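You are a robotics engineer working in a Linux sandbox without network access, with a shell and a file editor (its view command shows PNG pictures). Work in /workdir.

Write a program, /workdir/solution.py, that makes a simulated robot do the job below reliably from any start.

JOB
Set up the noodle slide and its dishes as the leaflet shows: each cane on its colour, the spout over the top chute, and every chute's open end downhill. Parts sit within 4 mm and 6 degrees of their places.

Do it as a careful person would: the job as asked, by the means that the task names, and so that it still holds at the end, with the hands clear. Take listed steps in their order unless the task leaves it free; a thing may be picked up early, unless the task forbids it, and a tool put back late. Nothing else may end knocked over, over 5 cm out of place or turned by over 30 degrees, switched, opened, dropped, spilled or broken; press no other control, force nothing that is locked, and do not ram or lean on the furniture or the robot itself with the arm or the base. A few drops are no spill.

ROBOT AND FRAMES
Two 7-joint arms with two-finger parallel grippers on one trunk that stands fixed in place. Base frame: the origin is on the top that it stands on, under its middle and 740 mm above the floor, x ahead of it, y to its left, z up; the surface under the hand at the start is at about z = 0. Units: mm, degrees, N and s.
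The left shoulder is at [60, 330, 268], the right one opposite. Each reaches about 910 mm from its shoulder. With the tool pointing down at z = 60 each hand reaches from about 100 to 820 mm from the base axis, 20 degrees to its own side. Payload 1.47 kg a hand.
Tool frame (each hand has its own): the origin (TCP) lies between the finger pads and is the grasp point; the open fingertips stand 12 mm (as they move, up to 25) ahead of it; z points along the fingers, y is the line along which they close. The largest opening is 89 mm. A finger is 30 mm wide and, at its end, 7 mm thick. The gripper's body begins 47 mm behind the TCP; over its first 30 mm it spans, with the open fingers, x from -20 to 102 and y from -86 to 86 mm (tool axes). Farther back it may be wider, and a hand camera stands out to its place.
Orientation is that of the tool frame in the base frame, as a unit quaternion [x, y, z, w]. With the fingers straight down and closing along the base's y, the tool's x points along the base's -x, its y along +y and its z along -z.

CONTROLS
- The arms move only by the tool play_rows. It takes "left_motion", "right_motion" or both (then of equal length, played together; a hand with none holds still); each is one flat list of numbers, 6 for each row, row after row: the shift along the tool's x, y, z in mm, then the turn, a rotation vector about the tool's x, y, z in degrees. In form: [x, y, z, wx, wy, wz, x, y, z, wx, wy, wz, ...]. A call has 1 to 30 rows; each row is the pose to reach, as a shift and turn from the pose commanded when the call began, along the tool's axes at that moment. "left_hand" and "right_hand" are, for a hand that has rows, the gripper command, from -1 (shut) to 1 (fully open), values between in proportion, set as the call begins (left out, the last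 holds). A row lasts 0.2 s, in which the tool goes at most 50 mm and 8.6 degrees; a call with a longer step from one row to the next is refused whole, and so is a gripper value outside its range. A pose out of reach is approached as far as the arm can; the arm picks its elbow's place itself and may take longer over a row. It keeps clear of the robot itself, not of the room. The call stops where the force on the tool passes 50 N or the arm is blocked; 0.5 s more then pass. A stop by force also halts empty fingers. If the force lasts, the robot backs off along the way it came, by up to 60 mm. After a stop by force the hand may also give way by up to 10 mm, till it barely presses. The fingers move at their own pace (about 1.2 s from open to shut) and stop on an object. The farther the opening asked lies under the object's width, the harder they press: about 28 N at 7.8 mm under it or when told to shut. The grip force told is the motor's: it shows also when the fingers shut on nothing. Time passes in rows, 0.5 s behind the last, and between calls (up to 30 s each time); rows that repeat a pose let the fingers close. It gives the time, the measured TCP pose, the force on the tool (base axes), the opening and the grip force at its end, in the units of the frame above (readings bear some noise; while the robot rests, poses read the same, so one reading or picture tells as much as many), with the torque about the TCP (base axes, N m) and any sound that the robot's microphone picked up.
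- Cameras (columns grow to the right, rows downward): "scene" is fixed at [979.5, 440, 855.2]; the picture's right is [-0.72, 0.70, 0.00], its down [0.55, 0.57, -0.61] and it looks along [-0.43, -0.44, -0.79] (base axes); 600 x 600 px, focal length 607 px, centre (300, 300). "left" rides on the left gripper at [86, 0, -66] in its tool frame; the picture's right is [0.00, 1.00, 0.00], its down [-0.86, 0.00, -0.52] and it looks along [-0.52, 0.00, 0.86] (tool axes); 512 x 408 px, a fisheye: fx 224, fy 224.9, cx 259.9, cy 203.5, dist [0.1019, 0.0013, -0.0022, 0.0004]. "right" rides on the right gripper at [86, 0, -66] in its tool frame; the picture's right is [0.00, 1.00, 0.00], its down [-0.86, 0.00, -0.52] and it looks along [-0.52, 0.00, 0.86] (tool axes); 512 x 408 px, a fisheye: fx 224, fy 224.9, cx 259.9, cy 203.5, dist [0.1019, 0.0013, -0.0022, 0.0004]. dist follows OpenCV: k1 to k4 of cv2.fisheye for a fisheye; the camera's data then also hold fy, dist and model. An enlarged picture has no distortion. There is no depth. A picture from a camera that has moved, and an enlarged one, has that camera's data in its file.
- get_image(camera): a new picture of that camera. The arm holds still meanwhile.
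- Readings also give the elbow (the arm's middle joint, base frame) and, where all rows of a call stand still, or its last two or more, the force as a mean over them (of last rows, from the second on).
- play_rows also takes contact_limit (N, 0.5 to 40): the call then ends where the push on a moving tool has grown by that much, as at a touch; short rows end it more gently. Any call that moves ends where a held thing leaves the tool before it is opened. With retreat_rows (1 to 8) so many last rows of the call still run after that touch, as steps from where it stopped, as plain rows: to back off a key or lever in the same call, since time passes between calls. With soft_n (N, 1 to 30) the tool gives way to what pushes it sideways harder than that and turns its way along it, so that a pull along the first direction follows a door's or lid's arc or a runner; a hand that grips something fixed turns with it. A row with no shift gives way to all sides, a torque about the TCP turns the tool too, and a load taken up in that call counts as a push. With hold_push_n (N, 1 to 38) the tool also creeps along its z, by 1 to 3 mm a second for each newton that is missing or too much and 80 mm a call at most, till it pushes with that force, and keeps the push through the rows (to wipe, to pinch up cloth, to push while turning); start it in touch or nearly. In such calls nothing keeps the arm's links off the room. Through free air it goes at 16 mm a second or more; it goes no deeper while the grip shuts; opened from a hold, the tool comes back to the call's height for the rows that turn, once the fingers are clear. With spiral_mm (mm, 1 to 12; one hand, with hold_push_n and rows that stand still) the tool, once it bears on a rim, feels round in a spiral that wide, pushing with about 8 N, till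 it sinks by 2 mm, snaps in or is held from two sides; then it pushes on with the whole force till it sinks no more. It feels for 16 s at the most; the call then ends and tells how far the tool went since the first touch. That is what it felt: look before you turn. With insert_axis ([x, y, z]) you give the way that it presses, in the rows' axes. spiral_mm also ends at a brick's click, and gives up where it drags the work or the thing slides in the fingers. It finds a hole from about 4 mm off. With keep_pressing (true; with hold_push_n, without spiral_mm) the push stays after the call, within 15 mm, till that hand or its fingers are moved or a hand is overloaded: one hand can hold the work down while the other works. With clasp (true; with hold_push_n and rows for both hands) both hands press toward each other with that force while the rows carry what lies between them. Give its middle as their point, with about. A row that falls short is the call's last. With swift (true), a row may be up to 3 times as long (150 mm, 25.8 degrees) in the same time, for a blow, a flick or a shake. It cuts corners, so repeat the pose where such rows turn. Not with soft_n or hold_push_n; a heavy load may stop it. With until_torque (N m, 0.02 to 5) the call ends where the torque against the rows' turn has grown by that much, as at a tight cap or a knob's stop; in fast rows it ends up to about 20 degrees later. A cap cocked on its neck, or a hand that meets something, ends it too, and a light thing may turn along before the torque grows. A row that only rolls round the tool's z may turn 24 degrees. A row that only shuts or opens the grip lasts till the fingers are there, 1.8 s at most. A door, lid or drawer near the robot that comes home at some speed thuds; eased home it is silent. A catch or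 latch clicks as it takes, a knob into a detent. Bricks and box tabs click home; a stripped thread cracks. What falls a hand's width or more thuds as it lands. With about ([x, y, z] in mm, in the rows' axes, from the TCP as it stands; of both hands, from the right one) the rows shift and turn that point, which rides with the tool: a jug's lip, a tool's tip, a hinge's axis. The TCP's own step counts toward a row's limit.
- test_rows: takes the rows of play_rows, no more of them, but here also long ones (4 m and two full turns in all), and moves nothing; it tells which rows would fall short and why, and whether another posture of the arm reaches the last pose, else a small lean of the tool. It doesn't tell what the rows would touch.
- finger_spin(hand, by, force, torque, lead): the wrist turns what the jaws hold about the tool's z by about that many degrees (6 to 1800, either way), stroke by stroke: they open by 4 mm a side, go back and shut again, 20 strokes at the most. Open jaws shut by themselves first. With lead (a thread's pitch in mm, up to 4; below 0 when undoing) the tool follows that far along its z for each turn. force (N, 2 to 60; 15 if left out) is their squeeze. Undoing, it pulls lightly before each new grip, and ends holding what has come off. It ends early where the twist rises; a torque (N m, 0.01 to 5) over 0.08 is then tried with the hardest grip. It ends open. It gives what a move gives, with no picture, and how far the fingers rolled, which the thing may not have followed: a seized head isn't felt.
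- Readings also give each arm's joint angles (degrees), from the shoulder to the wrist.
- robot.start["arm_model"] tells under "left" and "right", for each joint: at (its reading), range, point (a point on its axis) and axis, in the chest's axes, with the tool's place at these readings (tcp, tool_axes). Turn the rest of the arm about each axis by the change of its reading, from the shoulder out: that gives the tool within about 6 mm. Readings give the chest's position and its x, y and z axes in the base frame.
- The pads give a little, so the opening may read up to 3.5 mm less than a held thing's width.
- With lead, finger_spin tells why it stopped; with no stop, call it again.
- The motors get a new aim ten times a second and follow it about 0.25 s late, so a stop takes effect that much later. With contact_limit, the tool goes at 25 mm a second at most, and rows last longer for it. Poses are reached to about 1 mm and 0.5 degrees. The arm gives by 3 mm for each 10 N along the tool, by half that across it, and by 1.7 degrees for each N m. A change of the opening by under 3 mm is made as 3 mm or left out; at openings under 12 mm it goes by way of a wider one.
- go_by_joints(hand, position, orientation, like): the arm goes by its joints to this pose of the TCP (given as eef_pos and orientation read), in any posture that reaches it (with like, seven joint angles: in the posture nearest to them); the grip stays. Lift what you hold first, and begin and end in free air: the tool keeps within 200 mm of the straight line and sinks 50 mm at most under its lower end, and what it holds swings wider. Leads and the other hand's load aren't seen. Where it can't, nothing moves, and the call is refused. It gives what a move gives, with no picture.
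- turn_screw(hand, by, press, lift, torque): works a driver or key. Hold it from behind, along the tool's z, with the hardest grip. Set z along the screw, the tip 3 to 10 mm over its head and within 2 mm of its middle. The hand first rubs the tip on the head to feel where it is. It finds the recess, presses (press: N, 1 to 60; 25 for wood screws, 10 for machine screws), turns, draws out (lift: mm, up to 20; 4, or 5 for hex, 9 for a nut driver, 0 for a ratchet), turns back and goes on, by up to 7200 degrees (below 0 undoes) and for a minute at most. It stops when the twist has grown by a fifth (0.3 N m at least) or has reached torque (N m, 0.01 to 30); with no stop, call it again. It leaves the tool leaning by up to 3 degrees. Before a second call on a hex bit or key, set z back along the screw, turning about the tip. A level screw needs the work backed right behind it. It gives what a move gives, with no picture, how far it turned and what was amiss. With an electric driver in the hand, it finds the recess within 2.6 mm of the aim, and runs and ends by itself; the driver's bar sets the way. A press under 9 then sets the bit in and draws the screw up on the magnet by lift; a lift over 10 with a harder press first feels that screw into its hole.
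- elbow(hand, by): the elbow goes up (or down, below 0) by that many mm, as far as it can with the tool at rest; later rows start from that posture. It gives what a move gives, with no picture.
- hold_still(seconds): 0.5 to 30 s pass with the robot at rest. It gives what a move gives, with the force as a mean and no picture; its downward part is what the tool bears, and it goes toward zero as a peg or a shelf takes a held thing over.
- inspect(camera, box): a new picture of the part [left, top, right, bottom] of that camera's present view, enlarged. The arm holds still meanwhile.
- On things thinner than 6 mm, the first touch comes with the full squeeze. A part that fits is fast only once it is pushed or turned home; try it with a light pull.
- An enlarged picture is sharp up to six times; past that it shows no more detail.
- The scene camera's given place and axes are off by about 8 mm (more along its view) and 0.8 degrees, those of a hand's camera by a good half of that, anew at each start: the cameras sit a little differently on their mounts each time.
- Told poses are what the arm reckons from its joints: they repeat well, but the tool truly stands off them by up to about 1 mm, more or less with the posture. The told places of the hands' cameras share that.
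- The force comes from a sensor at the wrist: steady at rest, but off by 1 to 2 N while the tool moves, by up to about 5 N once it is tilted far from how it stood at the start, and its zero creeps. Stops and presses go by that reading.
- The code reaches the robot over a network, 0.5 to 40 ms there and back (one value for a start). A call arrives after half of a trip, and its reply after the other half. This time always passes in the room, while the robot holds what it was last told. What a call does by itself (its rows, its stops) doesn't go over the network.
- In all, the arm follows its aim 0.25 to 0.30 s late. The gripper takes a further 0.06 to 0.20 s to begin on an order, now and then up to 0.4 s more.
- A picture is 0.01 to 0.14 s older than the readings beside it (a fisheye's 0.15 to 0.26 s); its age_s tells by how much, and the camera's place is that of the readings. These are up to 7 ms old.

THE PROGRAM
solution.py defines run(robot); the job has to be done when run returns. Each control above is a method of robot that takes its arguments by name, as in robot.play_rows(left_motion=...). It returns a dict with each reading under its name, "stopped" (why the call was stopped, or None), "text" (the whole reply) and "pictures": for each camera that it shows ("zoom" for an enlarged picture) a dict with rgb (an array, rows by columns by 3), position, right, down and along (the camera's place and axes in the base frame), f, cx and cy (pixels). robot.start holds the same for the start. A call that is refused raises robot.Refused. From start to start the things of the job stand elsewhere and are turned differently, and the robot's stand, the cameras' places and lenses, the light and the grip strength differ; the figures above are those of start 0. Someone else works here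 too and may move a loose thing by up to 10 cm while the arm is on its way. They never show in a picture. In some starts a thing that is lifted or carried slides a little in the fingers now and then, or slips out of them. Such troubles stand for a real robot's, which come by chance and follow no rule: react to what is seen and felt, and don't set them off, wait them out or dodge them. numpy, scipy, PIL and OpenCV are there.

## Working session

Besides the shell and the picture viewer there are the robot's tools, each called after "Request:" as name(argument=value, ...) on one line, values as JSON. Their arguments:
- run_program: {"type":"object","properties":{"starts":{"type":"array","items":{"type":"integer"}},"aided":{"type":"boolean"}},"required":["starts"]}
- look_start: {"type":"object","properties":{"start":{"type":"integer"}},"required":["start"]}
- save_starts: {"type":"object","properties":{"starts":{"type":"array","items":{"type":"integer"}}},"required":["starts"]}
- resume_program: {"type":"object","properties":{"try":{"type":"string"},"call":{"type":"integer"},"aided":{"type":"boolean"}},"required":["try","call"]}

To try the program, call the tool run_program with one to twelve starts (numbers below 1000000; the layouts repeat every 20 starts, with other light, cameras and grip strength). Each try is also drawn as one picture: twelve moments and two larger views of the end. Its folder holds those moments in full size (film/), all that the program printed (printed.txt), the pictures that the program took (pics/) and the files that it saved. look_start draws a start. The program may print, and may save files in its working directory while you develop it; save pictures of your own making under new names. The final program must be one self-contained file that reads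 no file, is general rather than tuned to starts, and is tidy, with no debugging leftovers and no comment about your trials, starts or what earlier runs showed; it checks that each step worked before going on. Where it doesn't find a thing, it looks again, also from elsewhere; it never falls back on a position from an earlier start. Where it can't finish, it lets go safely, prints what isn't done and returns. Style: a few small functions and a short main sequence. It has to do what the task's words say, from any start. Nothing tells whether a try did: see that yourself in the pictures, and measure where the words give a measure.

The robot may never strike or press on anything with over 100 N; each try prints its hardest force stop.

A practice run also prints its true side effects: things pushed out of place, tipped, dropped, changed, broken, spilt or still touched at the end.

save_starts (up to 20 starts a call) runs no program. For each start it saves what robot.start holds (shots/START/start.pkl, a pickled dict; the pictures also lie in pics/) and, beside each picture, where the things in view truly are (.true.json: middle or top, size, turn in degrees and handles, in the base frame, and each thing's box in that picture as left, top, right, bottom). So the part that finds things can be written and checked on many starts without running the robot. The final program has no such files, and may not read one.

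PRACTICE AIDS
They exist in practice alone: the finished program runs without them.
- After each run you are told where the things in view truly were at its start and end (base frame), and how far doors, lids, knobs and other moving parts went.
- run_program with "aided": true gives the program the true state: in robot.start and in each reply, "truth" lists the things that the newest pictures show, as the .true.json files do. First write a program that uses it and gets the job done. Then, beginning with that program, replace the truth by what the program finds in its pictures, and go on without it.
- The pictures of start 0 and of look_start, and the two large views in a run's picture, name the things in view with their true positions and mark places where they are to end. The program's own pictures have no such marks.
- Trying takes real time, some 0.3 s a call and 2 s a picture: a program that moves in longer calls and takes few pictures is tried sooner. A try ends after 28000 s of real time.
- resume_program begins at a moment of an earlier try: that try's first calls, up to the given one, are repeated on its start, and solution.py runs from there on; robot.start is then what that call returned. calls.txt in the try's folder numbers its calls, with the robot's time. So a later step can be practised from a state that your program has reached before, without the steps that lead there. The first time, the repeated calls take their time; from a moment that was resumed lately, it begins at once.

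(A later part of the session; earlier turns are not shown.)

```bash
cd /workdir; cat src/c_vision.py src/d_robot.py
```

```text
# ---------------------------------------------------------------- pictures

DIRECTIONS = 12
# How far a calibrated camera may still be off in one view, along and about its axes.
VIEW_PLAY = (1.5, 1.5, 1, 0.15, 0.15, 0.15)


class Offset:
    """A small correction to a camera's told pose."""

    def __init__(self):
        self.pose = np.eye(4)


def told_pose(picture):
    matrix = pose(picture["position"])
    matrix[:3, :3] = np.c_[picture["right"], picture["down"], picture["along"]]
    return matrix


class Camera:
    """A camera's lens, its seat on what carries it, and its tint for cream."""

    def __init__(self, picture, carrier):
        self.picture, self.seat = picture, inv(carrier) @ told_pose(picture)
        self.mount, self.cream = Offset(), np.float32([0.35, -0.1])

    def box(self, carrier, points):
        """The part of the camera's whole picture that holds these points."""
        seen = unit(apply(inv(carrier @ self.seat @ self.mount.pose), points))
        angle = np.arccos(seen[:, 2:]).clip(0, 1.2)
        fisheye = self.picture.get("dist")
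        out = angle + fisheye[0] * angle ** 3 if fisheye is not None else np.tan(angle)
        pixels = unit(seen[:, :2]) * out * self.picture["f"] + (self.picture["cx"], self.picture["cy"])
        corners = np.clip([pixels.min(0), pixels.max(0)], 0, self.picture["rgb"].shape[1::-1])
        return [int(value) for value in corners.flat]


class View:
    """An enlarged picture, with the robot's own parts as they stood when it was taken."""

    def __init__(self, picture, camera, robot_parts):
        self.told, self.camera, self.robot_parts = told_pose(picture), camera, robot_parts
        self.mount, self.offset = camera.mount, Offset()
        self.focal = picture["f"]
        self.lens = np.array([[self.focal, 0, picture["cx"] - 0.5], [0, self.focal, picture["cy"] - 0.5], [0, 0, 1]])
        self.image = cv2.GaussianBlur(picture["rgb"].astype(np.float32), (0, 0), 0.8)
        self.size = np.array(self.image.shape[1::-1])
        self._edge_maps = {}

    @property
    def pose(self):
        return self.told @ self.mount.pose @ self.offset.pose

    @property
    def eye(self):
        return self.pose[:3, 3]

    def scale(self, points):
        """Pixels to the mm at these points."""
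        return self.focal / apply(inv(self.pose), points)[..., 2].clip(20)

    def project(self, points):
        seen = apply(inv(self.pose), points) @ self.lens.T
        return seen[..., :2] / seen[..., 2:].clip(1)

    def across(self, points, directions):
        """Unit normals, in the picture, of lines through points."""
        return unit((self.project(points + 0.1 * directions) - self.project(points))[:, ::-1] * (-1, 1))

    def frames(self, points):
        pixels = self.project(points)
        return ((pixels > 3) & (pixels < self.size - 4)).all(-1)

    def hidden(self, points, things):
        return np.any([thing.hides(points, self.eye) for thing in things], 0)

    def sample(self, pixels):
        return cv2.remap(self.image, pixels.astype(np.float32), None, cv2.INTER_CUBIC,
                         borderMode=cv2.BORDER_REPLICATE)

    @cached_property
    def colour_maps(self):
        """For each colour and pixel, from 0 to 255, how well they agree."""
        warmth, hue = np.moveaxis(tints(self.image) - self.camera.cream, -1, 0)
        misfits = [((warmth - w - slope * (hue - h)) / w_spread) ** 2 + ((hue - h) / h_spread) ** 2
                   for w, h, w_spread, h_spread, slope in COLOURS.values()]
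        return np.uint8(255 / (1 + (np.array(misfits) / 2.5) ** 2))

    def edge_maps(self, slack):
        """For each direction and pixel, from 0 to 255, how clear an edge lies within slack pixels."""
        if not self._edge_maps:
            level = np.log(self.image + 20)
            dx, dy = (cv2.Sobel(level, -1, *order, scale=1 / 8) for order in ((1, 0), (0, 1)))
            angles = np.arange(DIRECTIONS, dtype=np.float32) * np.pi / DIRECTIONS
            slopes = np.array([norm(dx * np.cos(a) + dy * np.sin(a), axis=-1) for a in angles])
            clear = (slopes - 1.5 * np.roll(slopes, DIRECTIONS // 2, 0)).clip(0) ** 2
            self._edge_maps[0] = np.uint8(255 * clear / (clear + 0.035 ** 2))
        if slack not in self._edge_maps:
            disc = cv2.getStructuringElement(cv2.MORPH_ELLIPSE, (2 * slack + 1,) * 2)
            self._edge_maps[slack] = np.array([cv2.dilate(m, disc) for m in self._edge_maps[0]])
        return self._edge_maps[slack]


def tints(image):
    """Warmth, which changes much with the light, and hue from green to purple, which changes little."""
    return np.log(np.float32(image) + 6) @ np.float32([(0.62, 0.78), (0.16, -1.4), (-0.78, 0.62)])


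def seen_rows(thing, view, rows, others):
    """Those of a thing's model rows that the view shows, and their share of the ones facing it."""
    rows = rows[~thing.hides(apply(thing.pose, rows[:, :3]), view.eye)]
    if others is None:
        return rows, 1.0
    points = apply(thing.pose, rows[:, :3])
    shown = view.frames(points)
    shown[shown] = ~view.hidden(points[shown], [t for t in others if t is not thing] + view.robot_parts)
    return rows[shown], shown.sum() / max(len(shown), 1)


class Pattern:
    """The edges and colours that a thing would show in one view, to be tried at nearby poses."""

    def __init__(self, thing, view, others, count):
        eye = apply(inv(thing.pose), view.eye)
        self.view, self.scale = view, view.scale(thing.middle)
        self.lines, self.share = seen_rows(thing, view, thing.shape.outline(eye)[:count], others)
        self.patches, _ = seen_rows(thing, view, thing.shape.facing(eye, count), others)
        normals = view.across(apply(thing.pose, self.lines[:, :3]), self.lines[:, 3:] @ thing.pose[:3, :3].T)
        self.directions = np.rint(np.arctan2(normals[:, 1], normals[:, 0]) * DIRECTIONS / np.pi) % DIRECTIONS

    def _look_up(self, maps, layers, points, poses):
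        """For each pose, the maps' mean over the points that are in the picture, and their share."""
        cameras = np.float32(self.view.lens @ inv(self.view.pose)[:3] @ poses).reshape(-1, 4)
        seen = (cameras @ np.float32(np.c_[points, np.ones(len(points))].T)).reshape(len(poses), 3, -1)
        x, y = np.int32(seen[:, :2] / seen[:, 2:].clip(1) + 0.5).transpose(1, 0, 2)
        width, height = self.view.image.shape[1::-1]
        inside = (x > 0) & (x < width) & (y > 0) & (y < height)
        values = maps.take((np.int32(layers) * height + y) * width + x, mode="clip") * inside
        count = inside.sum(1)
        return values.sum(1) / (255 * count.clip(1)), count / max(len(points), 1)

    def edges(self, poses, slack):
        maps = self.view.edge_maps(min(int(slack * self.scale + 0.5), 20))
        return self._look_up(maps, self.directions, self.lines[:, :3], poses)

    def colours(self, poses):
        return 0.25 + 0.75 * self._look_up(self.view.colour_maps, self.patches[:, 3], self.patches[:, :3], poses)[0]

    def scores(self, poses, slack):
        """How well the view bears out each pose (0 to 1) with edges up to slack mm off, and how much it shows."""
        edges, framed = self.edges(poses, slack)
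        return edges * self.colours(poses), self.share * framed


def scores(patterns, poses, slack):
    """The views' mean score for each pose, less for a pose that they hardly show."""
    merits, shares = np.array([pattern.scores(poses, slack) for pattern in patterns]).swapaxes(0, 1)
    shown = shares.sum(0)
    return (merits * shares).sum(0) / np.maximum(shown, min(2, shown.max()) + 1e-6)


def match(thing, views, others):
    """How well the views bear out a thing's pose, and how many whole views of it they amount to."""
    patterns = [Pattern(thing, view, others, 400) for view in views]
    return scores(patterns, thing.pose[None], 0.8)[0], sum(pattern.share for pattern in patterns)


def edge_errors(thing, view, others, reach):
    """Outline points, how far (mm) the picture's nearest edge lies from each, and in which direction."""
    rows = thing.shape.outline(apply(inv(thing.pose), view.eye))
    rows, _ = seen_rows(thing, view, rows[view.frames(apply(thing.pose, rows[:, :3]))][:700], others)
    if len(rows) < 8:
        return None
    points = apply(thing.pose, rows[:, :3])
    pixels, normals = view.project(points), view.across(points, rows[:, 3:] @ thing.pose[:3, :3].T)
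    rates = np.stack([((view.project(points + 0.1 * axis) - pixels) * normals).sum(1) for axis in np.eye(3)], 1) * 10
    scale = norm(rates, axis=1)
    span = np.ceil(reach * np.median(scale)) + 2
    steps = np.arange(-span, span + 0.1, 0.5)
    probes = pixels[:, None] + steps[:, None] * normals[:, None]
    profile = sum(view.sample(probes + k * normals[:, None, ::-1] * (-1, 1)) for k in (-1.2, 0, 1.2)) / 3
    slope = norm(profile[:, 2:] - profile[:, :-2], axis=2) / (profile.mean((1, 2))[:, None] + 20)
    before, here, after, steps = slope[:, :-2], slope[:, 1:-1], slope[:, 2:], steps[2:-2]
    merit = ((here > before) & (here >= after) & (here > 0.02)) * here / (here + 0.06)
    best = np.arange(len(points)), (merit * np.exp(-1.5 * (steps / span) ** 2)).argmax(1)
    bend = np.maximum(2 * here[best] - before[best] - after[best], 1e-6)
    found = steps[best[1]] + (0.25 * (after[best] - before[best]) / bend).clip(-0.5, 0.5)
    return points, rates / scale[:, None], found / scale, merit[best] / (0.15 ** 2 + (0.3 / scale) ** 2)


def fit(things, views, free, others, reaches=(2, 1.5, 1, 0.8)):
    """Moves things and camera offsets till the outlines lie on the pictures' edges.

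    free gives, for each that may move, how far it may be off along and about its own axes.
    """
    slots = {item: slice(6 * i, 6 * i + 6) for i, item in enumerate(free)}
    stiffness = np.concatenate(list(free.values())).clip(1e-3) ** -2.0
    moved = np.zeros(len(stiffness))
    for reach in reaches:
        normal, pull = np.diag(stiffness), -stiffness * moved
        for thing, view in itertools.product(things, views):
            measured = edge_errors(thing, view, others, reach)
            if measured is None:
                continue
            points, ways, errors, weights = measured
            weights = weights * min(1, 40 / len(points)) / (1 + (2.5 * errors / reach) ** 2)
            slopes = np.zeros((len(points), len(moved)))
            for item, sign in ((thing, 1), (view.mount, -1), (view.offset, -1)):
                if item in slots:
                    frame = thing.pose if item is thing else view.pose
                    levers = np.radians(np.cross(points - frame[:3, 3], ways))
                    slopes[:, slots[item]] = sign * np.c_[ways @ frame[:3, :3], levers @ frame[:3, :3]]
            normal += slopes.T @ (weights[:, None] * slopes)
            pull += slopes.T @ (weights * errors)
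        step = np.linalg.solve(normal, pull)
        moved += step
        for item, slot in slots.items():
            item.pose = item.pose @ pose(step[slot][:3], step[slot][3:])


def home_in(thing, views, others, spread, slacks=(3, 2, 1)):
    """Moves a thing to the best of many poses tried within spread (along and about its own axes)."""
    random, spread = np.random.default_rng(0), np.array(spread, float)
    for slack in slacks:
        patterns = [Pattern(thing, view, others, 200) for view in views]
        for _ in range(2):
            trials = random.normal(size=(250, 6)) * spread * random.random((250, 2)).repeat(3, 1)
            pivots = random.random((250, 1)) * 2 * thing.shape.middle[2]
            moves = np.tile(np.eye(4), (250, 1, 1))
            moves[:, :3, :3] = Rotation.from_rotvec(trials[:, 3:], degrees=True).as_matrix()
            moves[:, :3, 3] = trials[:, :3] + pivots * (UP - moves[:, :3, 2])
            poses = np.vstack([thing.pose @ moves, [thing.pose]])
            merit = scores(patterns, poses, slack) + scores(patterns, poses, slack / 3)
            thing.pose = poses[merit.argmax()]
            spread *= 0.75
    return merit.max() / 2


def guesses(model, attitudes, views, spots, known=()):
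    """The likeliest poses, with their scores, of a thing like model that rests on one of these spots."""
    tiles = np.unique((spots[:, :2] - spots[:, :2].min(0)) // 150, axis=0, return_inverse=True)[1].ravel()
    for tile in range(tiles.max() + 1):
        centre = spots[tiles == tile].mean(0)
        shifts = spots[tiles == tile] - centre
        probes = spots[tiles == tile] + min(model.shape.middle[2], 25) * UP
        shown = {view: view.frames(probes) & ~view.hidden(probes, [*known, *view.robot_parts]) for view in views}
        near = [view for view in views if shown[view].any()]
        promise = 0
        for tried, attitude in enumerate(shuffled([attitudes])):
            if not near or (tried > 7 and promise < 0.3):
                break
            thing = model.resting(attitude, centre)
            poses = np.tile(thing.pose, (len(shifts), 1, 1))
            poses[:, :3, 3] += shifts
            patterns = [Pattern(thing, view, None, 90) for view in near]
            for pattern in patterns:
                pattern.share = 0.2 + 0.8 * shown[pattern.view]
            merit = scores(patterns, poses, 3.5)
            promise = max(promise, merit.max())
            for _ in range(3):
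                best = merit.argmax()
                yield merit[best], model.copy(poses[best].copy())
                merit[norm(shifts - shifts[best], axis=1) < 18] = 0


def distinct(ranked, count, known=()):
    """The best few of (score, thing) pairs, without near repeats and those that clash with known things."""
    kept = []
    for _, thing in sorted(ranked, key=lambda pair: -pair[0]):
        new = all(norm(thing.middle - k.middle) > 14 or norm(thing.pose[:3, :3] - k.pose[:3, :3]) > 0.6 for k in kept)
        if new and not thing.clashes(known):
            kept.append(thing)
        if len(kept) == count:
            break
    return kept


def evidence(thing, views, others):
    """How much more of the pictures' edges a pose explains than it misses, weighted by how its colours agree."""
    at, patterns = thing.pose[None], [Pattern(thing, view, others, 400) for view in views]
    return sum(len(p.lines) * (p.edges(at, slack)[0] - 0.4) @ p.colours(at) for p in patterns for slack in (0.5, 1.3))


def refined(thing, views, others, slack, lean, alikes):
    """A copy of thing at the best pose within about slack mm and lean degrees, or at one that looks alike."""
    trial, leans = thing.copy(), np.minimum(thing.shape.turns(1.5 * slack)[:2], lean)
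    home_in(trial, views, others, (slack, slack, slack, *leans, 3))
    fit([trial], views, {trial: (3, 3, 3, *leans, 3)}, others)
    if alikes and thing.kind in LOOK_ALIKES:
        trial = max((thing.copy(trial.pose @ change) for change in LOOK_ALIKES[thing.kind]),
                    key=lambda alike: (alike.bottom > -4, evidence(alike, views, others)))
        fit([trial], views, {trial: (3, 3, 3, *leans, 8)}, others, (3, 2, 1.5, 1, 0.8))
    return trial


def slid(thing, tool):
    """The poses of a part that has slid down or swung in the fingers."""
    return [along_z(-drop) @ tool @ pitch(turn) @ inv(tool) @ thing.pose
            for drop, turn in ((6, 0), (12, 0), (18, 0), (25, 0), (8, 16), (8, -16), (22, 16), (22, -16))]


def tipped(thing):
    """The poses of a part whose foot stands on an edge."""
    top = along_z(2 * thing.shape.middle[2])
    return [thing.pose @ top @ pose(turn=14 * spin(angle)[:3, 0]) @ inv(top) for angle in range(0, 360, 72)]


def pin_down(thing, views, others, slack=4, known=False, rivals=()):
    """Makes a pose that is up to slack mm off exact, and tells how well the views bear it out.

    The thing keeps its lean, and if known its turn, unless another one or one of the rival poses is clearly better.
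    """
    views = [view for view in views if view.frames(thing.middle)] or views
    others = [other for other in others if other is not thing]
    weights = {refined(thing, views, others, slack, 0.3, not known): 1 if 2 < thing.lean < 178 else 1.12,
               refined(thing, views, others, slack, 12, True): 1,
               **{refined(thing.copy(at), views, others, 3, 4, False): 1 for at in rivals}}
    thing.pose = max(weights, key=lambda trial: weights[trial] * evidence(trial, views, others)).pose
    return match(thing, views, others)[0]


# ---------------------------------------------------------------- the robot

OPEN = 88.8
HEADROOM = 300
# How far an arm turns outwards. Its shoulder then swings forwards, where the leaflet may stand.
CRAMPED, FREE = 15, 35
UPPER_ARM, FOREARM, FOREARM_OFFSET, WRIST_OFFSET, WRIST_DEPTH = 298, 351, 130, 76, 247


class Setback(Exception):
    """Something went wrong that another try may mend."""


def behind(tools, distance):
    return tools[..., :3, 3] - distance * tools[..., :3, 2]


class Arm:
    """One arm: where it reaches, how it moves, and the load in its fingers (a thing in the tool's frame)."""

    def __init__(self, rig, name):
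        self.rig, self.name, self.side = rig, name, 1 if name == "left" else -1
        self.shoulder = np.add(rig.state["chest position"], rig.state["arm_model"][name]["point"][0])
        self.aim, self.load, self.load_width, self.outward = self.pose, None, 0, CRAMPED

    @property
    def pose(self):
        turn = Rotation.from_quat(self.rig.state[self.name + "_orientation"]).as_rotvec(degrees=True)
        return pose(self.rig.state[self.name + "_eef_pos"], turn)

    @property
    def opening(self):
        return self.rig.state[self.name + "_gripper_width"]

    @property
    def held(self):
        return self.load and self.load.copy(self.pose @ self.load.pose)

    @property
    def park(self):
        x, y, _ = self.shoulder + 330 * spin(self.side * self.outward)[:3, 0]
        return self.tool(np.array([x, y, 360]), -UP, 50)

    def tool(self, position, direction, roll):
        """The pose that points in direction, with the camera rolled that far from the shoulder's side."""
        z = unit(direction)
        y = unit(np.cross(z, self.shoulder - position))
        matrix = pose(position)
        matrix[:3, :3] = np.c_[np.cross(y, z), y, z]
        return matrix @ spin(-self.side * roll)

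    def shoulder_from(self, tools):
        """The shoulder's x, y and z in the frame of each tool pose."""
        return np.einsum("...ij,...i->j...", tools[..., :3, :3], self.shoulder - tools[..., :3, 3])

    def roll(self, tools):
        x, y, _ = self.shoulder_from(tools)
        return np.degrees(np.arctan2(self.side * y, x)) % 360

    def heading(self, tools):
        """How far the arm is turned inwards at these poses."""
        out = behind(tools, WRIST_DEPTH) - self.shoulder
        return np.degrees(np.arctan2(-self.side * out[..., 1], out[..., 0]))

    def strain(self, tools):
        """0 for a pose within easy reach, more near the arm's limits, and infinite beyond them."""
        x, y, z = self.shoulder_from(tools)
        stretch = np.hypot(np.hypot(x, y) - WRIST_OFFSET, z + WRIST_DEPTH)
        ahead, left, _ = np.moveaxis(behind(tools, 200), -1, 0)
        excess = np.clip([(stretch - 590) / 42, (260 - stretch) / 110, (abs(self.roll(tools) - 168) - 120) / 30,
                          (200 - np.hypot(x, y)) / 80, (300 - np.hypot(ahead, left)) / 70, (200 - ahead) / 60,
                          (-self.side * left - 220) / 80], 0, None)
        return np.where(excess.max(0) > 1, np.inf, (excess ** 2).sum(0))

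    def joints(self, tools):
        """Where the elbow, kept up, and the wrist are at these poses."""
        back, axis = behind(tools, WRIST_DEPTH), tools[..., :3, 2]
        wrist = back + WRIST_OFFSET * unit(np.cross(axis, np.cross(self.shoulder - back, axis)))
        stretch, out = norm(wrist - self.shoulder, axis=-1, keepdims=True), unit(wrist - self.shoulder)
        along = (UPPER_ARM ** 2 - FOREARM ** 2 + stretch ** 2) / (2 * stretch)
        rise = np.sqrt((UPPER_ARM ** 2 - along ** 2).clip(0))
        return self.shoulder + along * out + rise * unit(UP - out[..., 2:] * out), wrist

    def limbs(self, tool):
        """Points along the upper arm and the forearm."""
        elbow, wrist = self.joints(tool)
        return np.vstack([np.linspace(self.shoulder, elbow, 8), np.linspace(elbow, wrist, 10)])

    def effort(self, tools):
        """What speaks against these poses, whatever stands about; a straight wrist makes the tool stray."""
        elbow, wrist = self.joints(tools)
        forearm = wrist - elbow - FOREARM_OFFSET * UP
        tilt, bend = angle_between(tools[..., :3, 2], -UP), angle_between(tools[..., :3, 2], forearm)
        heading, depth = self.heading(tools), self.shoulder[2] - behind(tools, WRIST_DEPTH)[..., 2]
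        excess = [tilt / 30, (28 - bend) / 8, (heading - 35) / 15, (-heading - self.outward) / 15, (depth - 70) / 40]
        return np.where(tilt < 81, self.strain(tools) + (np.clip(excess, 0, None) ** 2).sum(0), np.inf)

    def raised(self, tool, height):
        """The pose lifted to that height, or as near to it as the arm reaches."""
        lifted = (along_z(lift) @ tool for lift in np.arange(height - tool[2, 3], 0, -10))
        return next((higher for higher in lifted if self.strain(higher) < np.inf), tool)

    def viewpoint(self, target, lean, roll):
        """A pose over everything from which the camera sees target, with about this lean and roll."""
        options = grid(*[np.linspace(-1, 1, 11)] * 2, 1, range(50, 300, 45))
        behind_lens = pitch(25) @ pose(-self.rig.cameras[self.name].seat[:3, 3])
        tools = np.array([self.tool(target + option[:3] * max(420 - target[2], 220), -option[:3], option[3])
                          for option in options]) @ behind_lens
        misses = norm((options - (*lean, 1, roll)) / (0.2, 0.2, 1, 60), axis=1) ** 2
        overturn = ((-self.heading(tools) - self.outward).clip(0) / 5) ** 2
        return tools[(2 * self.strain(tools) + misses + overturn + 50 * (tools[:, 2, 2] > -0.6)).argmin()]

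    def way(self, start, end, step=42):
        """Poses at most step apart on a straight way that keeps the wrist within its range."""
        first, last = (np.r_[p[:3, 3], p[:3, 2], self.roll(p)] for p in (start, end))
        for count in itertools.count(int(gap(start, end) / step) + 1):
            poses = [self.tool(v[:3], v[3:6], v[6]) for v in np.linspace(first, last, count + 1)]
            if max(norm((b - a)[:3, :3]) for a, b in zip(poses, poses[1:])) < 0.18:
                return poses[1:]

    def path(self, corners, step):
        legs = [(start, end) for start, end in zip(corners, corners[1:]) if norm(end - start) > 0.01]
        return [tool for start, end in legs for tool in (*self.way(start, end, step), end)]

    def follow(self, poses, **options):
        """Goes through the poses, and tells whether it reached the last.

        Rows count from the arm's aim, about which the measured pose scatters a little.
        """
        for first in range(0, len(poses), 30):
            part = poses[first:first + 30]
            drift = as_row(inv(self.aim) @ self.pose)
            drift *= 0.4 if norm(drift) < 1.5 else 1
            into = inv(self.aim @ pose(drift[:3], drift[3:]))
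            rows = np.ravel([as_row(into @ target) for target in part]).tolist()
            reply = self.rig.call("play_rows", **{self.name + "_motion": rows}, **options)
            self.aim = part[-1]
            if self.load and (self.opening < self.load_width / 2 or "left the tool" in str(reply["stopped"])):
                self.load = None
                raise Setback("it slipped out of the fingers")
            if reply["stopped"] or not is_near(self.pose, part[-1], 7, 2.5):
                return False
        return True

    def slide(self, end, step=15, **options):
        return self.follow(self.way(self.pose, end, step) + [end], **options)

    def swing(self, end):
        """Goes to a nearby pose in free air by the joints, which undoes the twist that rows put into the arm."""
        now = self.rig.state[self.name + "_joint angles"]
        like = [self.heading(end), now[1], 0, now[3], 0, now[5], self.roll(end) - 180]
        reply = self.rig.call("go_by_joints", hand=self.name, position=end[:3, 3].tolist(),
                              orientation=Rotation.from_matrix(end[:3, :3]).as_quat().tolist(),
                              like=[float(angle) for angle in like])
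        self.aim = end
        return not reply["stopped"]

    def carry(self, poses):
        """Follows the poses in stages, and lifts the elbow again where it has swung out to the side."""
        for first in range(0, len(poses), 10):
            if self.rig.state[self.name + "_elbow"][2] < self.joints(self.pose)[0][2] - 20:
                with suppress(Setback):
                    self.rig.call("elbow", hand=self.name, by=100)
            if not self.follow(poses[first:first + 10]):
                return False
        return True

    def travel(self, corners):
        """Goes through the corners: by the joints while empty and high up, else by rows."""
        poses = self.path([self.pose, *corners], 28 if self.load else 42)
        for free, (*part,) in itertools.groupby(poses, lambda tool: not self.load and tool[2, 3] > HEADROOM - 1):
            if free:
                hops = [hop for hop in part[-1:0:-7][::-1] if self.strain(hop) < np.inf]
                through = (self.pose[2, 3] > HEADROOM - 45 or self.follow(part[:1])) and all(map(self.swing, hops))
            else:
                through = self.carry(self.way(self.pose, part[0]) + part[1:])
            if not through:
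                raise Setback(f"the {self.name} arm did not get through")

    def grip(self, opening):
        if abs(opening - self.opening) > 1:
            self.rig.call("play_rows", **{self.name + "_motion": [0] * 6,
                                          self.name + "_hand": 2 * min(opening, OPEN) / OPEN - 1})


class Rig:
    """The robot with its newest readings."""

    def __init__(self, robot):
        self.robot, self.state = robot, dict(robot.start)
        self.arms = {name: Arm(self, name) for name in ("left", "right")}
        self.cameras = {name: Camera(robot.start["pictures"][name], self.carrier(name))
                        for name in (*self.arms, "scene")}

    def call(self, control, **arguments):
        try:
            reply = getattr(self.robot, control)(**arguments)
        except self.robot.Refused as refusal:
            raise Setback(f"the robot refused: {refusal}") from refusal
        self.state.update(reply)
        return reply

    def carrier(self, camera_name):
        return self.arms[camera_name].pose if camera_name in self.arms else np.eye(4)

    def look(self, points, *camera_names):
        """Enlarged views of these points, from those of the cameras that have them in sight."""
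        views = []
        for name in camera_names:
            left, top, right, bottom = box = self.cameras[name].box(self.carrier(name), points)
            if min(right - left, bottom - top) > 20:
                picture = self.call("inspect", camera=name, box=box)["pictures"]["zoom"]
                parts = [Thing("hand", arm.pose, hand_shape(round(arm.opening))) for arm in self.arms.values()]
                parts += [Thing("camera", arm.pose, CAMERA_SHAPE) for arm in self.arms.values() if arm.name != name]
                views.append(View(picture, self.cameras[name], parts))
        return views
```

```bash
cd /workdir; cat src/e_plan.py src/f_table.py
```

```text
# ---------------------------------------------------------------- planning

AMPLE = 22  # Room between a hand and a thing that leaves nothing to gain.
BUDGET = 36  # The highest cost of a plan that is worth trying.
BACK_OFF = along_z(-48)
HOVER, LIFT = 12, 24
Grasp = namedtuple("Grasp", "pose width opening cost")
# A part, taken to be at the pose at, and the poses of the tool where it is grasped and where it is seated.
Plan = namedtuple("Plan", "arm thing at grasp source seat target")


class Seat(Thing):
    """A place for a part: how deep it sinks in there, whether any turn will do, and what speaks against it."""

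    def __init__(self, kind, at, depth, any_turn=True, cost=0):
        super().__init__(kind, at)
        self.depth, self.any_turn, self.cost = depth, any_turn, cost

    def goal(self, at):
        return nearest_turn(self.pose, at) if self.any_turn else self.pose

    def bears(self, other):
        """Whether the part in the other seat rests on the part in this one."""
        return other.pose[2, 3] > self.pose[2, 3] + 1 and norm((other.pose - self.pose)[:2, 3]) < 45

    def holds(self, thing):
        turn = as_row(inv(self.goal(thing.pose)) @ thing.pose)[3:]
        return thing.kind == self.kind and norm(thing.middle - self.middle) < 3.2 and norm(turn) < 4.5


def cloud_of(things):
    """Points on the things, for a hand to keep clear of."""
    points = np.vstack([thing.points[::2] for thing in things])
    return np.float32(points[points[:, 2] > 3])


def clearance(shapes, tools, cloud):
    """The least room, up to AMPLE, between the cloud and the shapes that the tool carries through these poses."""
    room = AMPLE
    for shape in shapes:
        near = [cloud[:0]]
        for tool in tools:
            low = apply(tool, shape.middle)[2] - abs(tool[2, :3]) @ shape.half_size - AMPLE
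            local = apply(np.float32(inv(tool)), cloud[cloud[:, 2] > low])
            near.append(local[(abs(local - shape.middle) < shape.half_size + AMPLE).all(1)])
        room = shape.distance(np.vstack(near)).min(initial=room)
    return room


def route(arm, start, end, shapes, cloud, lowest=0, detours=(0,), least=12):
    """The corners of the lowest way up, across and down that has ample room, or else the most; None below the least.

    Half way across it may lie to one side by any of the detours. Near its ends less room will do.
    """
    best, side = None, unit(np.cross(UP, (end - start)[:3, 3]))
    for height, detour in itertools.product(np.arange(max(lowest, min(start[2, 3], end[2, 3])), 480, 20), detours):
        rise, fall = arm.raised(start, height), arm.raised(end, height)
        straight = [rise, *arm.way(rise, fall)]
        corners = [rise, pose(detour * side) @ straight[len(straight) // 2], fall] if detour else [rise, fall]
        way = np.array([rise, *arm.path(corners, 15)])
        if lowest or arm.strain(way[2:-3]).sum() < np.inf:
            room = min(2 * clearance(shapes, [*way[:3], *way[-3:]], cloud), clearance(shapes, way[3:-3], cloud))
            if room > least:
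                best, least = [*corners, end], room
            if room == AMPLE:
                break
    return best


@lru_cache(None)
def grasps(kind):
    """Ways to take a part, as poses of the tool in the part's frame; the cost is low for a firm hold."""
    found = []
    for (width, end, length, cover), tilt in itertools.product(HOLDS[kind], (0, 10, 20, 30, 40, 50, 60, 75, 90)):
        bites = [(2, 8), (5, 6), (10, 6), (10, 10), (14, 14), (20, 6), (20, 18)]
        if tilt >= 30:
            corner_bite = (7 - 15.5 * np.cos(np.radians(tilt))) / np.sin(np.radians(tilt))
            bites += [(down, corner_bite) for down in (25, 45, length / 2)] + [(-7, 6)]
        for (down, bite), lean in itertools.product(bites, {tilt, -tilt}):
            tip = along_z(-down) @ pitch(180 + lean) @ along_z(bite)
            x, _, z = apply(inv(tip), grid(0, 0, np.arange(-length, 0))).T
            contact = ((abs(x) < 15) & (z < 0)).sum()
            if contact >= min(length, cover) and z.min() > -55:
                for play, cost in ((11, 0), (5, 0.5)) if width < 70 else ((4.4, 0),):
                    cost += 60 / np.clip(contact, 8, 12 + length / 3) + tilt / 6 * (width < 10)
                    found.append(Grasp(end @ tip @ along_z(-finger_reach(width)), width, round(width + 2 * play), cost))
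    return [grasp for grasp in found if fits_jaws(kind, grasp, grasp.pose)]


def fits_jaws(kind, grasp, tool):
    """Whether the hand, at this pose in a part's frame, is clear of the rest of the part."""
    points = apply(inv(tool), SHAPES[kind].surface[:, :3])
    beside = points[(abs(points[:, 1]) > grasp.width / 2 + 2.5) | (points[:, 2] < -40)]
    return clearance([hand_shape(grasp.width), hand_shape(grasp.opening), CAMERA_SHAPE], [np.eye(4)], beside) > 2


def crowding(arm, tool, grasp, cloud):
    """A cost for the lack of room that the arm has at this pose and on its way there."""
    shapes = hand_shape(grasp.opening), CAMERA_SHAPE, hand_shape(grasp.width)
    room = lowest = min(Thing("hand", tool, shape).bottom for shape in shapes)
    if room > 2.5:
        near = cloud[norm(cloud - apply(tool, -150 * UP), axis=1) < 230]
        room = min(room, clearance(shapes, [tool], near))
    if room > 2.5:
        ways = [tool @ BACK_OFF, *(along_z(lift) @ tool @ BACK_OFF for lift in (50, 100)),
                *(along_z(lift) @ tool for lift in (30, 80))]
        limbs = norm(cloud[cloud[:, 2] > 50][::8, None] - arm.limbs(tool), axis=2).min() - 55
        room = min(room, limbs / 2, clearance(shapes[:2], ways, near))
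    return (30 / min(room, 12) - 2.5 + max(20 - lowest, 0) / 8) if room > 2.5 else np.inf


def is_blind(arm, tool, at, cloud):
    """Whether something stands between the hand's camera and the foot of a part lifted from the pose at."""
    eye = (tool @ arm.rig.cameras[arm.name].seat)[:3, 3]
    sight_line = np.linspace(eye, at[:3, 3], 40)[:-5] + (LIFT + HOVER) * UP
    return KDTree(sight_line).query(cloud[cloud[:, 2] > sight_line[:, 2].min()], distance_upper_bound=9)[0].min() < 9


class Stances:
    """An arm's poses at a thing, for each grasp and each turn about the thing's axis, and their costs so far."""

    def __init__(self, arm, thing, at, level, cloud, shunned=()):
        """Among the turns is one with the jaws level for a thing at the pose level."""
        self.arm, self.thing, self.at, self.cloud, self.checked = arm, thing, at, cloud, set()
        first = np.degrees(np.arctan2(level[2, 1], level[2, 0]))
        angles = (0, 180) if thing.kind == "chute" else first + np.arange(0, 360, 15)
        self.turns = at @ [spin(angle) for angle in angles]
        tools = self.turns @ [[grasp.pose] for grasp in grasps(thing.kind)]
        self.costs = arm.effort(tools) + arm.strain(along_z(45) @ tools).clip(0, 6) / 2
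        for tool in shunned:
            change = tools - tool
            self.costs += (norm(change[..., :3], axis=(2, 3)) < 0.6) * (2 + 3 * (norm(change[..., 3], axis=2) < 15))

    def tool(self, index, turn):
        return self.turns[turn] @ grasps(self.thing.kind)[index].pose

    def check(self, index, turn):
        """Adds the cost of crowding to a pose, once; tells whether the pose is possible."""
        if (index, turn) not in self.checked:
            self.checked.add((index, turn))
            kind, tool, grasp = self.thing.kind, self.tool(index, turn), grasps(self.thing.kind)[index]
            cost = crowding(self.arm, tool, grasp, self.cloud) if self.arm.strain(tool @ BACK_OFF) < np.inf else np.inf
            fits = cost < np.inf and (kind not in KEYED or fits_jaws(kind, grasp, inv(self.at) @ tool))
            self.costs[index, turn] += cost + 3 * is_blind(self.arm, tool, self.at, self.cloud) if fits else np.inf
        return self.costs[index, turn] < np.inf


def handlings(arms, choices, seats, things, shunned):
    """Pairs of stances, at a part and at a seat."""
    for arm, thing in itertools.product(arms, choices):
        cloud = cloud_of(other for other in things if other is not thing)
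        targets = [Stances(arm, seat, seat.pose, (seat if seat.any_turn else thing).pose, cloud) for seat in seats]
        for end in either_way_up(thing.shape.middle[2])[:1 + ("cane" in thing.kind)]:
            source = Stances(arm, thing, thing.pose @ end, thing.pose @ end, cloud, shunned)
            yield from ((source, target) for target in targets)


def easiest(source, target, index):
    """The least cost so far of a grasp, and its turns at the source and the target."""
    here, there = source.costs[index], target.costs[index]
    start, end = (here.argmin(), there.argmin()) if target.thing.any_turn else [(here + there).argmin()] * 2
    return here[start] + there[end] + target.thing.cost + grasps(source.thing.kind)[index].cost, start, end


def ranked_plans(pairs):
    """For each grasp that is possible at both stances of a pair, its plan; the easiest come first."""
    queue = sorted((easiest(*pair, index), number, index) for number, pair in enumerate(pairs)
                   for index in np.flatnonzero(pair[0].costs.min(1) + pair[1].costs.min(1) < BUDGET))
    while queue and queue[0][0][0] < BUDGET:
        (cost, start, end), number, index = heapq.heappop(queue)
        source, target = pairs[number]
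        possible = source.check(index, start) and target.check(index, end)
        if possible and easiest(source, target, index) == (cost, start, end):
            yield Plan(source.arm, source.thing, source.at, grasps(source.thing.kind)[index],
                       source.tool(index, start), target.thing, target.tool(index, end))
        else:
            heapq.heappush(queue, (easiest(source, target, index), number, index))


def has_route(plan, things):
    shapes = hand_shape(plan.grasp.width), CAMERA_SHAPE, plan.thing.shape.moved(inv(plan.source) @ plan.at)
    lifted, over_seat = along_z(LIFT) @ plan.source, along_z(plan.seat.depth + LIFT) @ plan.target
    return route(plan.arm, lifted, over_seat, shapes, cloud_of(thing for thing in things if thing is not plan.thing))


def choose_plan(arms, choices, seats, things, shunned):
    """The easiest way to bring one of the choices to one of the seats, or None. Shunned poses have failed before."""
    blocked = []
    for plan in ranked_plans(list(handlings(arms, choices, seats, things, shunned))):
        if not any(plan.arm is other.arm and is_near(plan.source, other.source, 20, 25)
                   and is_near(plan.target, other.target, 20, 25) for other in blocked):
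            if has_route(plan, things):
                return plan
            blocked.append(plan)
        if len(blocked) == 25:
            break
    return None


# ---------------------------------------------------------------- what is on the table

# Scores for how well the pictures bear out a thing's pose.
SURE, LIKELY, DOUBTFUL = 0.65, 0.52, 0.36
# Where to look first.
MIDDLE = np.array([550.0, -40.0, 0.0])
SIDES = {"dish tray": np.array([470.0, -350.0, 0.0]), "cane tray": np.array([470.0, 270.0, 0.0])}


def attitudes(kind, fallen):
    """Turns in which a part may rest: as it is laid out, or after a fall."""
    if not fallen:
        tilts = [(0, 0), (37, 0), (90, 0)] if kind == "spout" else [(0, 0)]
    elif kind == "chute":
        tilts = itertools.product((0, 35, 70, 95, 135, 180), (-40, -20, 0, 20, 40))
    else:
        tilts = itertools.product(range(0, 91, 15) if "cane" in kind else range(0, 181, 30), [0])
    step = (1100 if fallen else 650) / SHAPES[kind].radius
    return [spin(yaw) @ pose(turn=(slope, 0, 0)) @ pitch(tilt) @ spin(90) for tilt, slope in tilts
            for yaw in spaced(0, 360, step if kind in KEYED else step / (abs(np.sin(np.radians(tilt))) + 1e-3))]


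def sight(model, yaws, views, centre, half_width, depth=0):
    """The best match for a big, level thing near centre, or None; it may seem up to depth off the table."""
    spots = centre * (1, 1, 0) + grid(*[spaced(-half_width, half_width, 5)] * 2, 0)
    things = distinct(guesses(model, [spin(yaw) for yaw in yaws], views, spots), 5)
    for thing in things:
        home_in(thing, views, [], (4, 4, 0.6 * depth, 0.03 * depth, 0.03 * depth, 2))
        fit([thing], views, {thing: (9, 9, depth, 0.05 * depth, 0.05 * depth, 2)}, [])
    rated = {thing: match(thing, views, [])[0] for thing in things}
    return max((thing for thing in things if rated[thing] > 0.42), key=rated.get, default=None)


def track(thing, views, others, slack=3):
    """Follows a big, level thing that may have slid by about slack mm."""
    home_in(thing, views, others, (slack, slack, 0, 0, 0, slack / 3), (slack / 2, 2, 1))
    fit([thing], views, {thing: (3, 3, 0, 0, 0, 1)}, others)


class Table:
    """What is known to stand on the table: the base with its filled seats, the fixed things and the loose parts."""

    def __init__(self, rig):
        self.rig, self.base, self.fixed = rig, None, {}
        self.seats = [Seat(kind, seat, depth, kind not in KEYED) for kind, seat, depth in STEPS]
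        self.built, self.loose, self.hints = [], [], []

    @property
    def things(self):
        return [thing for thing in (self.base, *self.fixed.values()) if thing] + self.built + self.loose

    @property
    def empty(self):
        return [seat for seat in self.seats if seat not in self.built]

    @property
    def uppermost(self):
        """The built parts that bear no other; they vouch for those under them, which they hide."""
        return [seat for seat in self.built if not any(map(seat.bears, self.built))]

    @property
    def missing(self):
        return Counter(seat.kind for seat in self.empty) - Counter(thing.kind for thing in self.loose)

    def add(self, thing):
        """Notes a part as built if it sits in its seat, else as loose."""
        if "cane" in thing.kind and thing.lean > 90:
            thing.pose = thing.pose @ either_way_up(thing.shape.middle[2])[1]
        seat = next((seat for seat in self.empty if seat.holds(thing)), None)
        if seat:
            self.built += [lower for lower in self.empty if lower.bears(seat)] + [seat]
        else:
            self.loose.append(thing)

    def remove(self, thing):
        self.built = [seat for seat in self.built if seat is not thing]
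        self.loose = [part for part in self.loose if part is not thing]

    def go(self, arm, end):
        """Takes the hand to end: an empty one high over everything, a loaded one low.

        A cane is held deep enough to slide far down in the fingers, and gets room for that where there is some.
        """
        def corners(loads, lowest=0, detours=(0, 60, -60, 120, -120)):
            cloud = cloud_of(self.things) if self.base else np.empty((0, 3))
            shapes = hand_shape(round(arm.opening)), CAMERA_SHAPE, *loads
            return route(arm, arm.pose, end, shapes, cloud, lowest, detours, least=8)

        if arm.load:
            load, sagged = (arm.load.shape.moved(inv(arm.pose) @ along_z(-sag) @ arm.held.pose) for sag in (0, 12))
            way = ("cane" in arm.load.kind and corners([load, sagged])) or corners([load])
        else:
            way = corners([], HEADROOM, (0,))
        if not way:
            raise Setback(f"the {arm.name} hand has no clear way")
        arm.travel(way)

    def park(self, but=None):
        for arm in self.rig.arms.values():
            if arm is not but and gap(arm.pose, arm.park) > 20:
                self.go(arm, arm.park)

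    def circle(self, centre, radius, angles, lean=0.35, arm=None):
        """Views of a place by a hand's camera, from these sides."""
        arm = arm or min(self.rig.arms.values(), key=lambda a: norm(a.shoulder - centre))
        self.park(but=arm)
        views = []
        for angle, roll in zip(angles, itertools.cycle((50, 150, 240, 150))):
            self.go(arm, arm.viewpoint(centre, lean * spin(angle * arm.side)[:2, 0], roll))
            arm.grip(OPEN)
            views += self.rig.look(ball(centre, radius), arm.name)
        return views

    def look_round(self, centre, radius, angles=(180, 80, -30)):
        self.park()
        return self.rig.look(ball(centre + 30 * UP, radius + 30), "scene") + self.circle(centre, radius, angles)

    def find_base(self):
        for by_hand, centre in itertools.product((False, True), (MIDDLE, *SIDES.values())):
            views = self.circle(centre, 260, [180]) if by_hand else self.rig.look(ball(centre, 260), "scene")
            base = sight(Thing("base"), range(0, 360, 4), views, centre, 150, 20)
            if base:
                return base
        raise Setback("the base is not to be seen")

    def calibrate(self):
        """Finds the base, and from it how each camera truly sits and how it renders colours."""
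        base = self.find_base()
        yaw, centre = as_row(base.pose)[5], base.middle * (1, 1, 0)
        views = self.rig.look(ball(centre, 200), "scene")
        views += [view for arm in self.rig.arms.values() for view in self.circle(centre, 175, (180, 90, 0), arm=arm)]
        sighted = {view: sight(base, [yaw], [view], centre, 60, 20) for view in views}
        marks = grid((-100, 0, 100), (-80, 0, 80), BOARD_TOP)
        pixels = {view: view.project(apply(thing.pose, marks)) for view, thing in sighted.items() if thing}
        if len({view.camera for view in pixels}) < 3:
            raise Setback("a camera does not show the base")
        play = {camera.mount: (6, 6, 15, 0.7, 0.7, 0.7) for camera in self.rig.cameras.values()}

        def misfit(values):
            base.pose = pose(centre + (*values[:2], 0)) @ spin(yaw + values[2])
            for mount, row in zip(play, values[3:].reshape(3, 6) * list(play.values())):
                mount.pose = pose(row[:3], row[3:])
            errors = [view.project(apply(base.pose, marks)) - seen for view, seen in pixels.items()]
            return np.r_[np.ravel(errors), values[3:]]

        misfit(least_squares(misfit, np.zeros(21)).x)
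        play.update({view.offset: (0.5, 0.5, 0.5, 0.1, 0.1, 0.1) for view in views[1:]})
        fit([base], pixels, {base: (5, 5, 0, 0, 0, 2), **play}, [], (2, 2, 1.5, 1, 1))
        rings = apply(base.pose, np.vstack([(x, y, BOARD_TOP + 6) + (RING_BORE[kind] + 2) * radials(20, 4)
                                            for kind in RINGS for x, y in RINGS[kind]]))
        for view in pixels:
            view.camera.cream = np.median(tints(view.sample(view.project(rings)[None])[0]), 0)
        self.set_base(base.pose)

    def set_base(self, at):
        self.base = Thing("base", at)
        for seat, step in zip(self.seats, STEPS):
            seat.pose = at @ step.seat
        for thing in self.loose:
            self.remove(thing)
            self.add(thing)

    def find_leaflet(self):
        """Finds the leaflet, which stands between the robot and the base, so as to keep clear of it."""
        self.park()
        behind = self.base.middle * (0.4, 1, 1)
        views = self.rig.look(ball(behind + 100 * UP, 400), "scene")
        views += [view for arm in self.rig.arms.values()
                  for view in self.circle(behind + (50, 150 * arm.side, 0), 260, [25], 0.6, arm)]
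        leaflet = sight(Thing("leaflet"), np.arange(-30, 31, 1.5), views, behind, 220, 20)
        if not leaflet:
            raise Setback("the leaflet is not to be seen")
        self.fixed["leaflet"] = leaflet
        for arm in self.rig.arms.values():
            arm.outward = FREE if norm(leaflet.points - arm.shoulder, axis=1).min() > 140 else CRAMPED

    def survey(self):
        """Finds the base, the leaflet, the trays and the parts that are laid out."""
        self.park()
        self.calibrate()
        self.find_leaflet()
        for tray, side in SIDES.items():
            views = self.look_round(side, 260)
            self.fixed[tray] = sight(Thing(tray), np.arange(-30, 31, 1.5), views, side, 150)
            self.search(views, side, 290, fallen=False)

    def study(self, thing):
        """Looks closely at a thing from several sides, and tells whether it is there."""
        angles, lean = ((0, 90, 180, 270), 0.7) if thing.lean > 15 else ((130, 0), 0.45)
        views = self.circle(thing.middle, thing.shape.radius + 20, angles, lean)
        views += self.rig.look(ball(thing.middle, thing.shape.radius + 20), "scene")
        pin_down(thing, views, self.things, rivals=tipped(thing))
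        score, shown = match(thing, views, self.things)
        return score > LIKELY and shown > 0.7

    def spots(self, centre, radius, fallen):
        """Where round centre a part may rest; one that has fallen may lie on top of anything."""
        spots = centre * (1, 1, 0) + grid(*[spaced(-radius, radius, 7 if fallen else 5)] * 2, 3)
        if fallen:
            cloud = cloud_of([self.base, *self.built, *self.loose])
            above = np.vstack([spots + height * UP for height in range(7, 210, 7)])
            propped = KDTree(cloud).query(above, distance_upper_bound=25)[0] < 25
            spots = np.vstack([spots, above[propped | (above[:, 2] < 22)]])
        return spots[spots[:, 0] > 170]

    def search(self, views, centre, radius, fallen):
        """Looks in the views for the missing parts round centre."""
        spots = self.spots(centre, radius, fallen)
        for keyed in (False, True):
            found = []
            for kind, count in self.missing.items():
                if (kind in KEYED) == keyed or (keyed and not fallen):
                    guessed = guesses(Thing(kind), attitudes(kind, fallen), views, spots, self.things)
                    if fallen:
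                        spread = (5, 5, 5, *SHAPES[kind].turns(8).clip(0, 15))
                        guessed = [(home_in(thing, views, self.things, spread), thing)
                                   for thing in distinct(guessed, 20, self.things)]
                    found += distinct(guessed, count + 3, self.things)
            for thing in sorted(found, key=lambda thing: -pin_down(thing, views, self.things)):
                if self.missing[thing.kind] and not thing.clashes(self.things) and self.confirm(thing, views):
                    self.add(thing)

    def confirm(self, thing, views):
        """Whether a part that seems to show in the views is there; in doubt a hand goes to look."""
        score, shown = match(thing, views, self.things)
        return (score > SURE and shown > 2.5 and thing.lean < 15) or (score > 0.47 and self.study(thing))

    def complete(self):
        """Searches till no part is missing: near where one was lost, then all over the table from other sides."""
        rounds = [(hint * (1, 1, 0), 150, (180, 80, -30)) for hint in self.hints]
        near = self.hints[0] if self.hints else MIDDLE
        rounds += [(place, 220, (120, 20, -100)) for place in sorted(grid((350, 600), (-400, -40, 320), 0),
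                                                                    key=lambda place: norm(place - near))]
        for centre, radius, angles in rounds:
            if self.missing:
                self.search(self.look_round(centre, radius + 30, angles), centre, radius, fallen=True)
        self.hints = []

    def recheck(self, thing):
        """Looks whether a part is still about where it was."""
        self.remove(thing)
        seen = thing.copy()
        if self.study(seen):
            self.add(seen)
        else:
            self.hints.append(thing.middle)

    def follow_base(self, views):
        """Finds the base again, with all that is built on it; it slides easily."""
        into = inv(self.base.pose)
        solids = [solid.moved(into @ thing.pose) for thing in (self.base, *self.built) for solid in thing.shape.solids]
        whole = Thing("base", self.base.pose, Shape(solids, 3.5))
        track(whole, views, self.loose)
        if match(whole, views, self.loose)[0] < DOUBTFUL:
            views = self.look_round(whole.middle, 260)
            whole = sight(whole, as_row(whole.pose)[5] + np.arange(-45, 46, 3), views, whole.middle, 140)
        if not whole:
            raise Setback("the base is not to be seen")
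        self.set_base(whole.pose)

    def watch(self):
        """Checks that everything is still where it was, and finds what is not."""
        self.park()
        views = self.rig.look(ball(self.base.middle + 70 * UP, 210), "scene")
        self.follow_base(views)
        for tray, side in SIDES.items():
            if any(norm(thing.middle - side) < 320 for thing in self.loose):
                views += self.rig.look(ball(side + 30 * UP, 290), "scene")
                if self.fixed[tray]:
                    track(self.fixed[tray], views, self.things)
        track(self.fixed["leaflet"], views, self.things, 8)
        for thing in self.uppermost + self.loose:
            score, shown = match(thing, views, self.things)
            if shown > 0.4 and score < DOUBTFUL:
                self.recheck(thing)
        self.complete()

    def review(self):
        """Measures the built parts once more, from several sides."""
        views = self.look_round(self.base.middle + 40 * UP, 190)
        fit([self.base, *self.built], views, {view.offset: VIEW_PLAY for view in views}, self.things)
        for seat in self.uppermost:
            seen = seat.copy()
            score = pin_down(seen, views, [thing for thing in self.things if thing is not seat], rivals=tipped(seen))
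            if score < LIKELY or not (seat.holds(seen) or match(seat, views, self.things)[0] > 0.8 * score):
                self.recheck(seat)

    def align(self, thing, views, rivals, slack=3):
        """Fits a part and the views together, so that it is known against what it is to sit on."""
        play = {view.offset: VIEW_PLAY for view in views}
        others = [*self.things, thing]
        on_base = self.base.shape.distance(apply(inv(self.base.pose), [thing.middle * (1, 1, 0)]))[0] < 1
        anchors = [self.base, *self.built] if on_base else [self.fixed[tray] for tray in SIDES if self.fixed[tray]]
        anchors = [anchor for anchor in anchors if anchor.kind != "basket"]
        fit(anchors, views, play, others, (3, 2, 1.5))
        score = pin_down(thing, views, others, slack, known=True, rivals=rivals)
        fit([*anchors, thing], views, {thing: (2, 2, 2, 1.5, 1.5, 3), **play}, others, (1.5, 1, 0.8, 0.6))
        in_place = not on_base or sum(evidence(anchor, views, others) for anchor in anchors) > 0
        return max(score, match(thing, views, others)[0]) if in_place else 0
```

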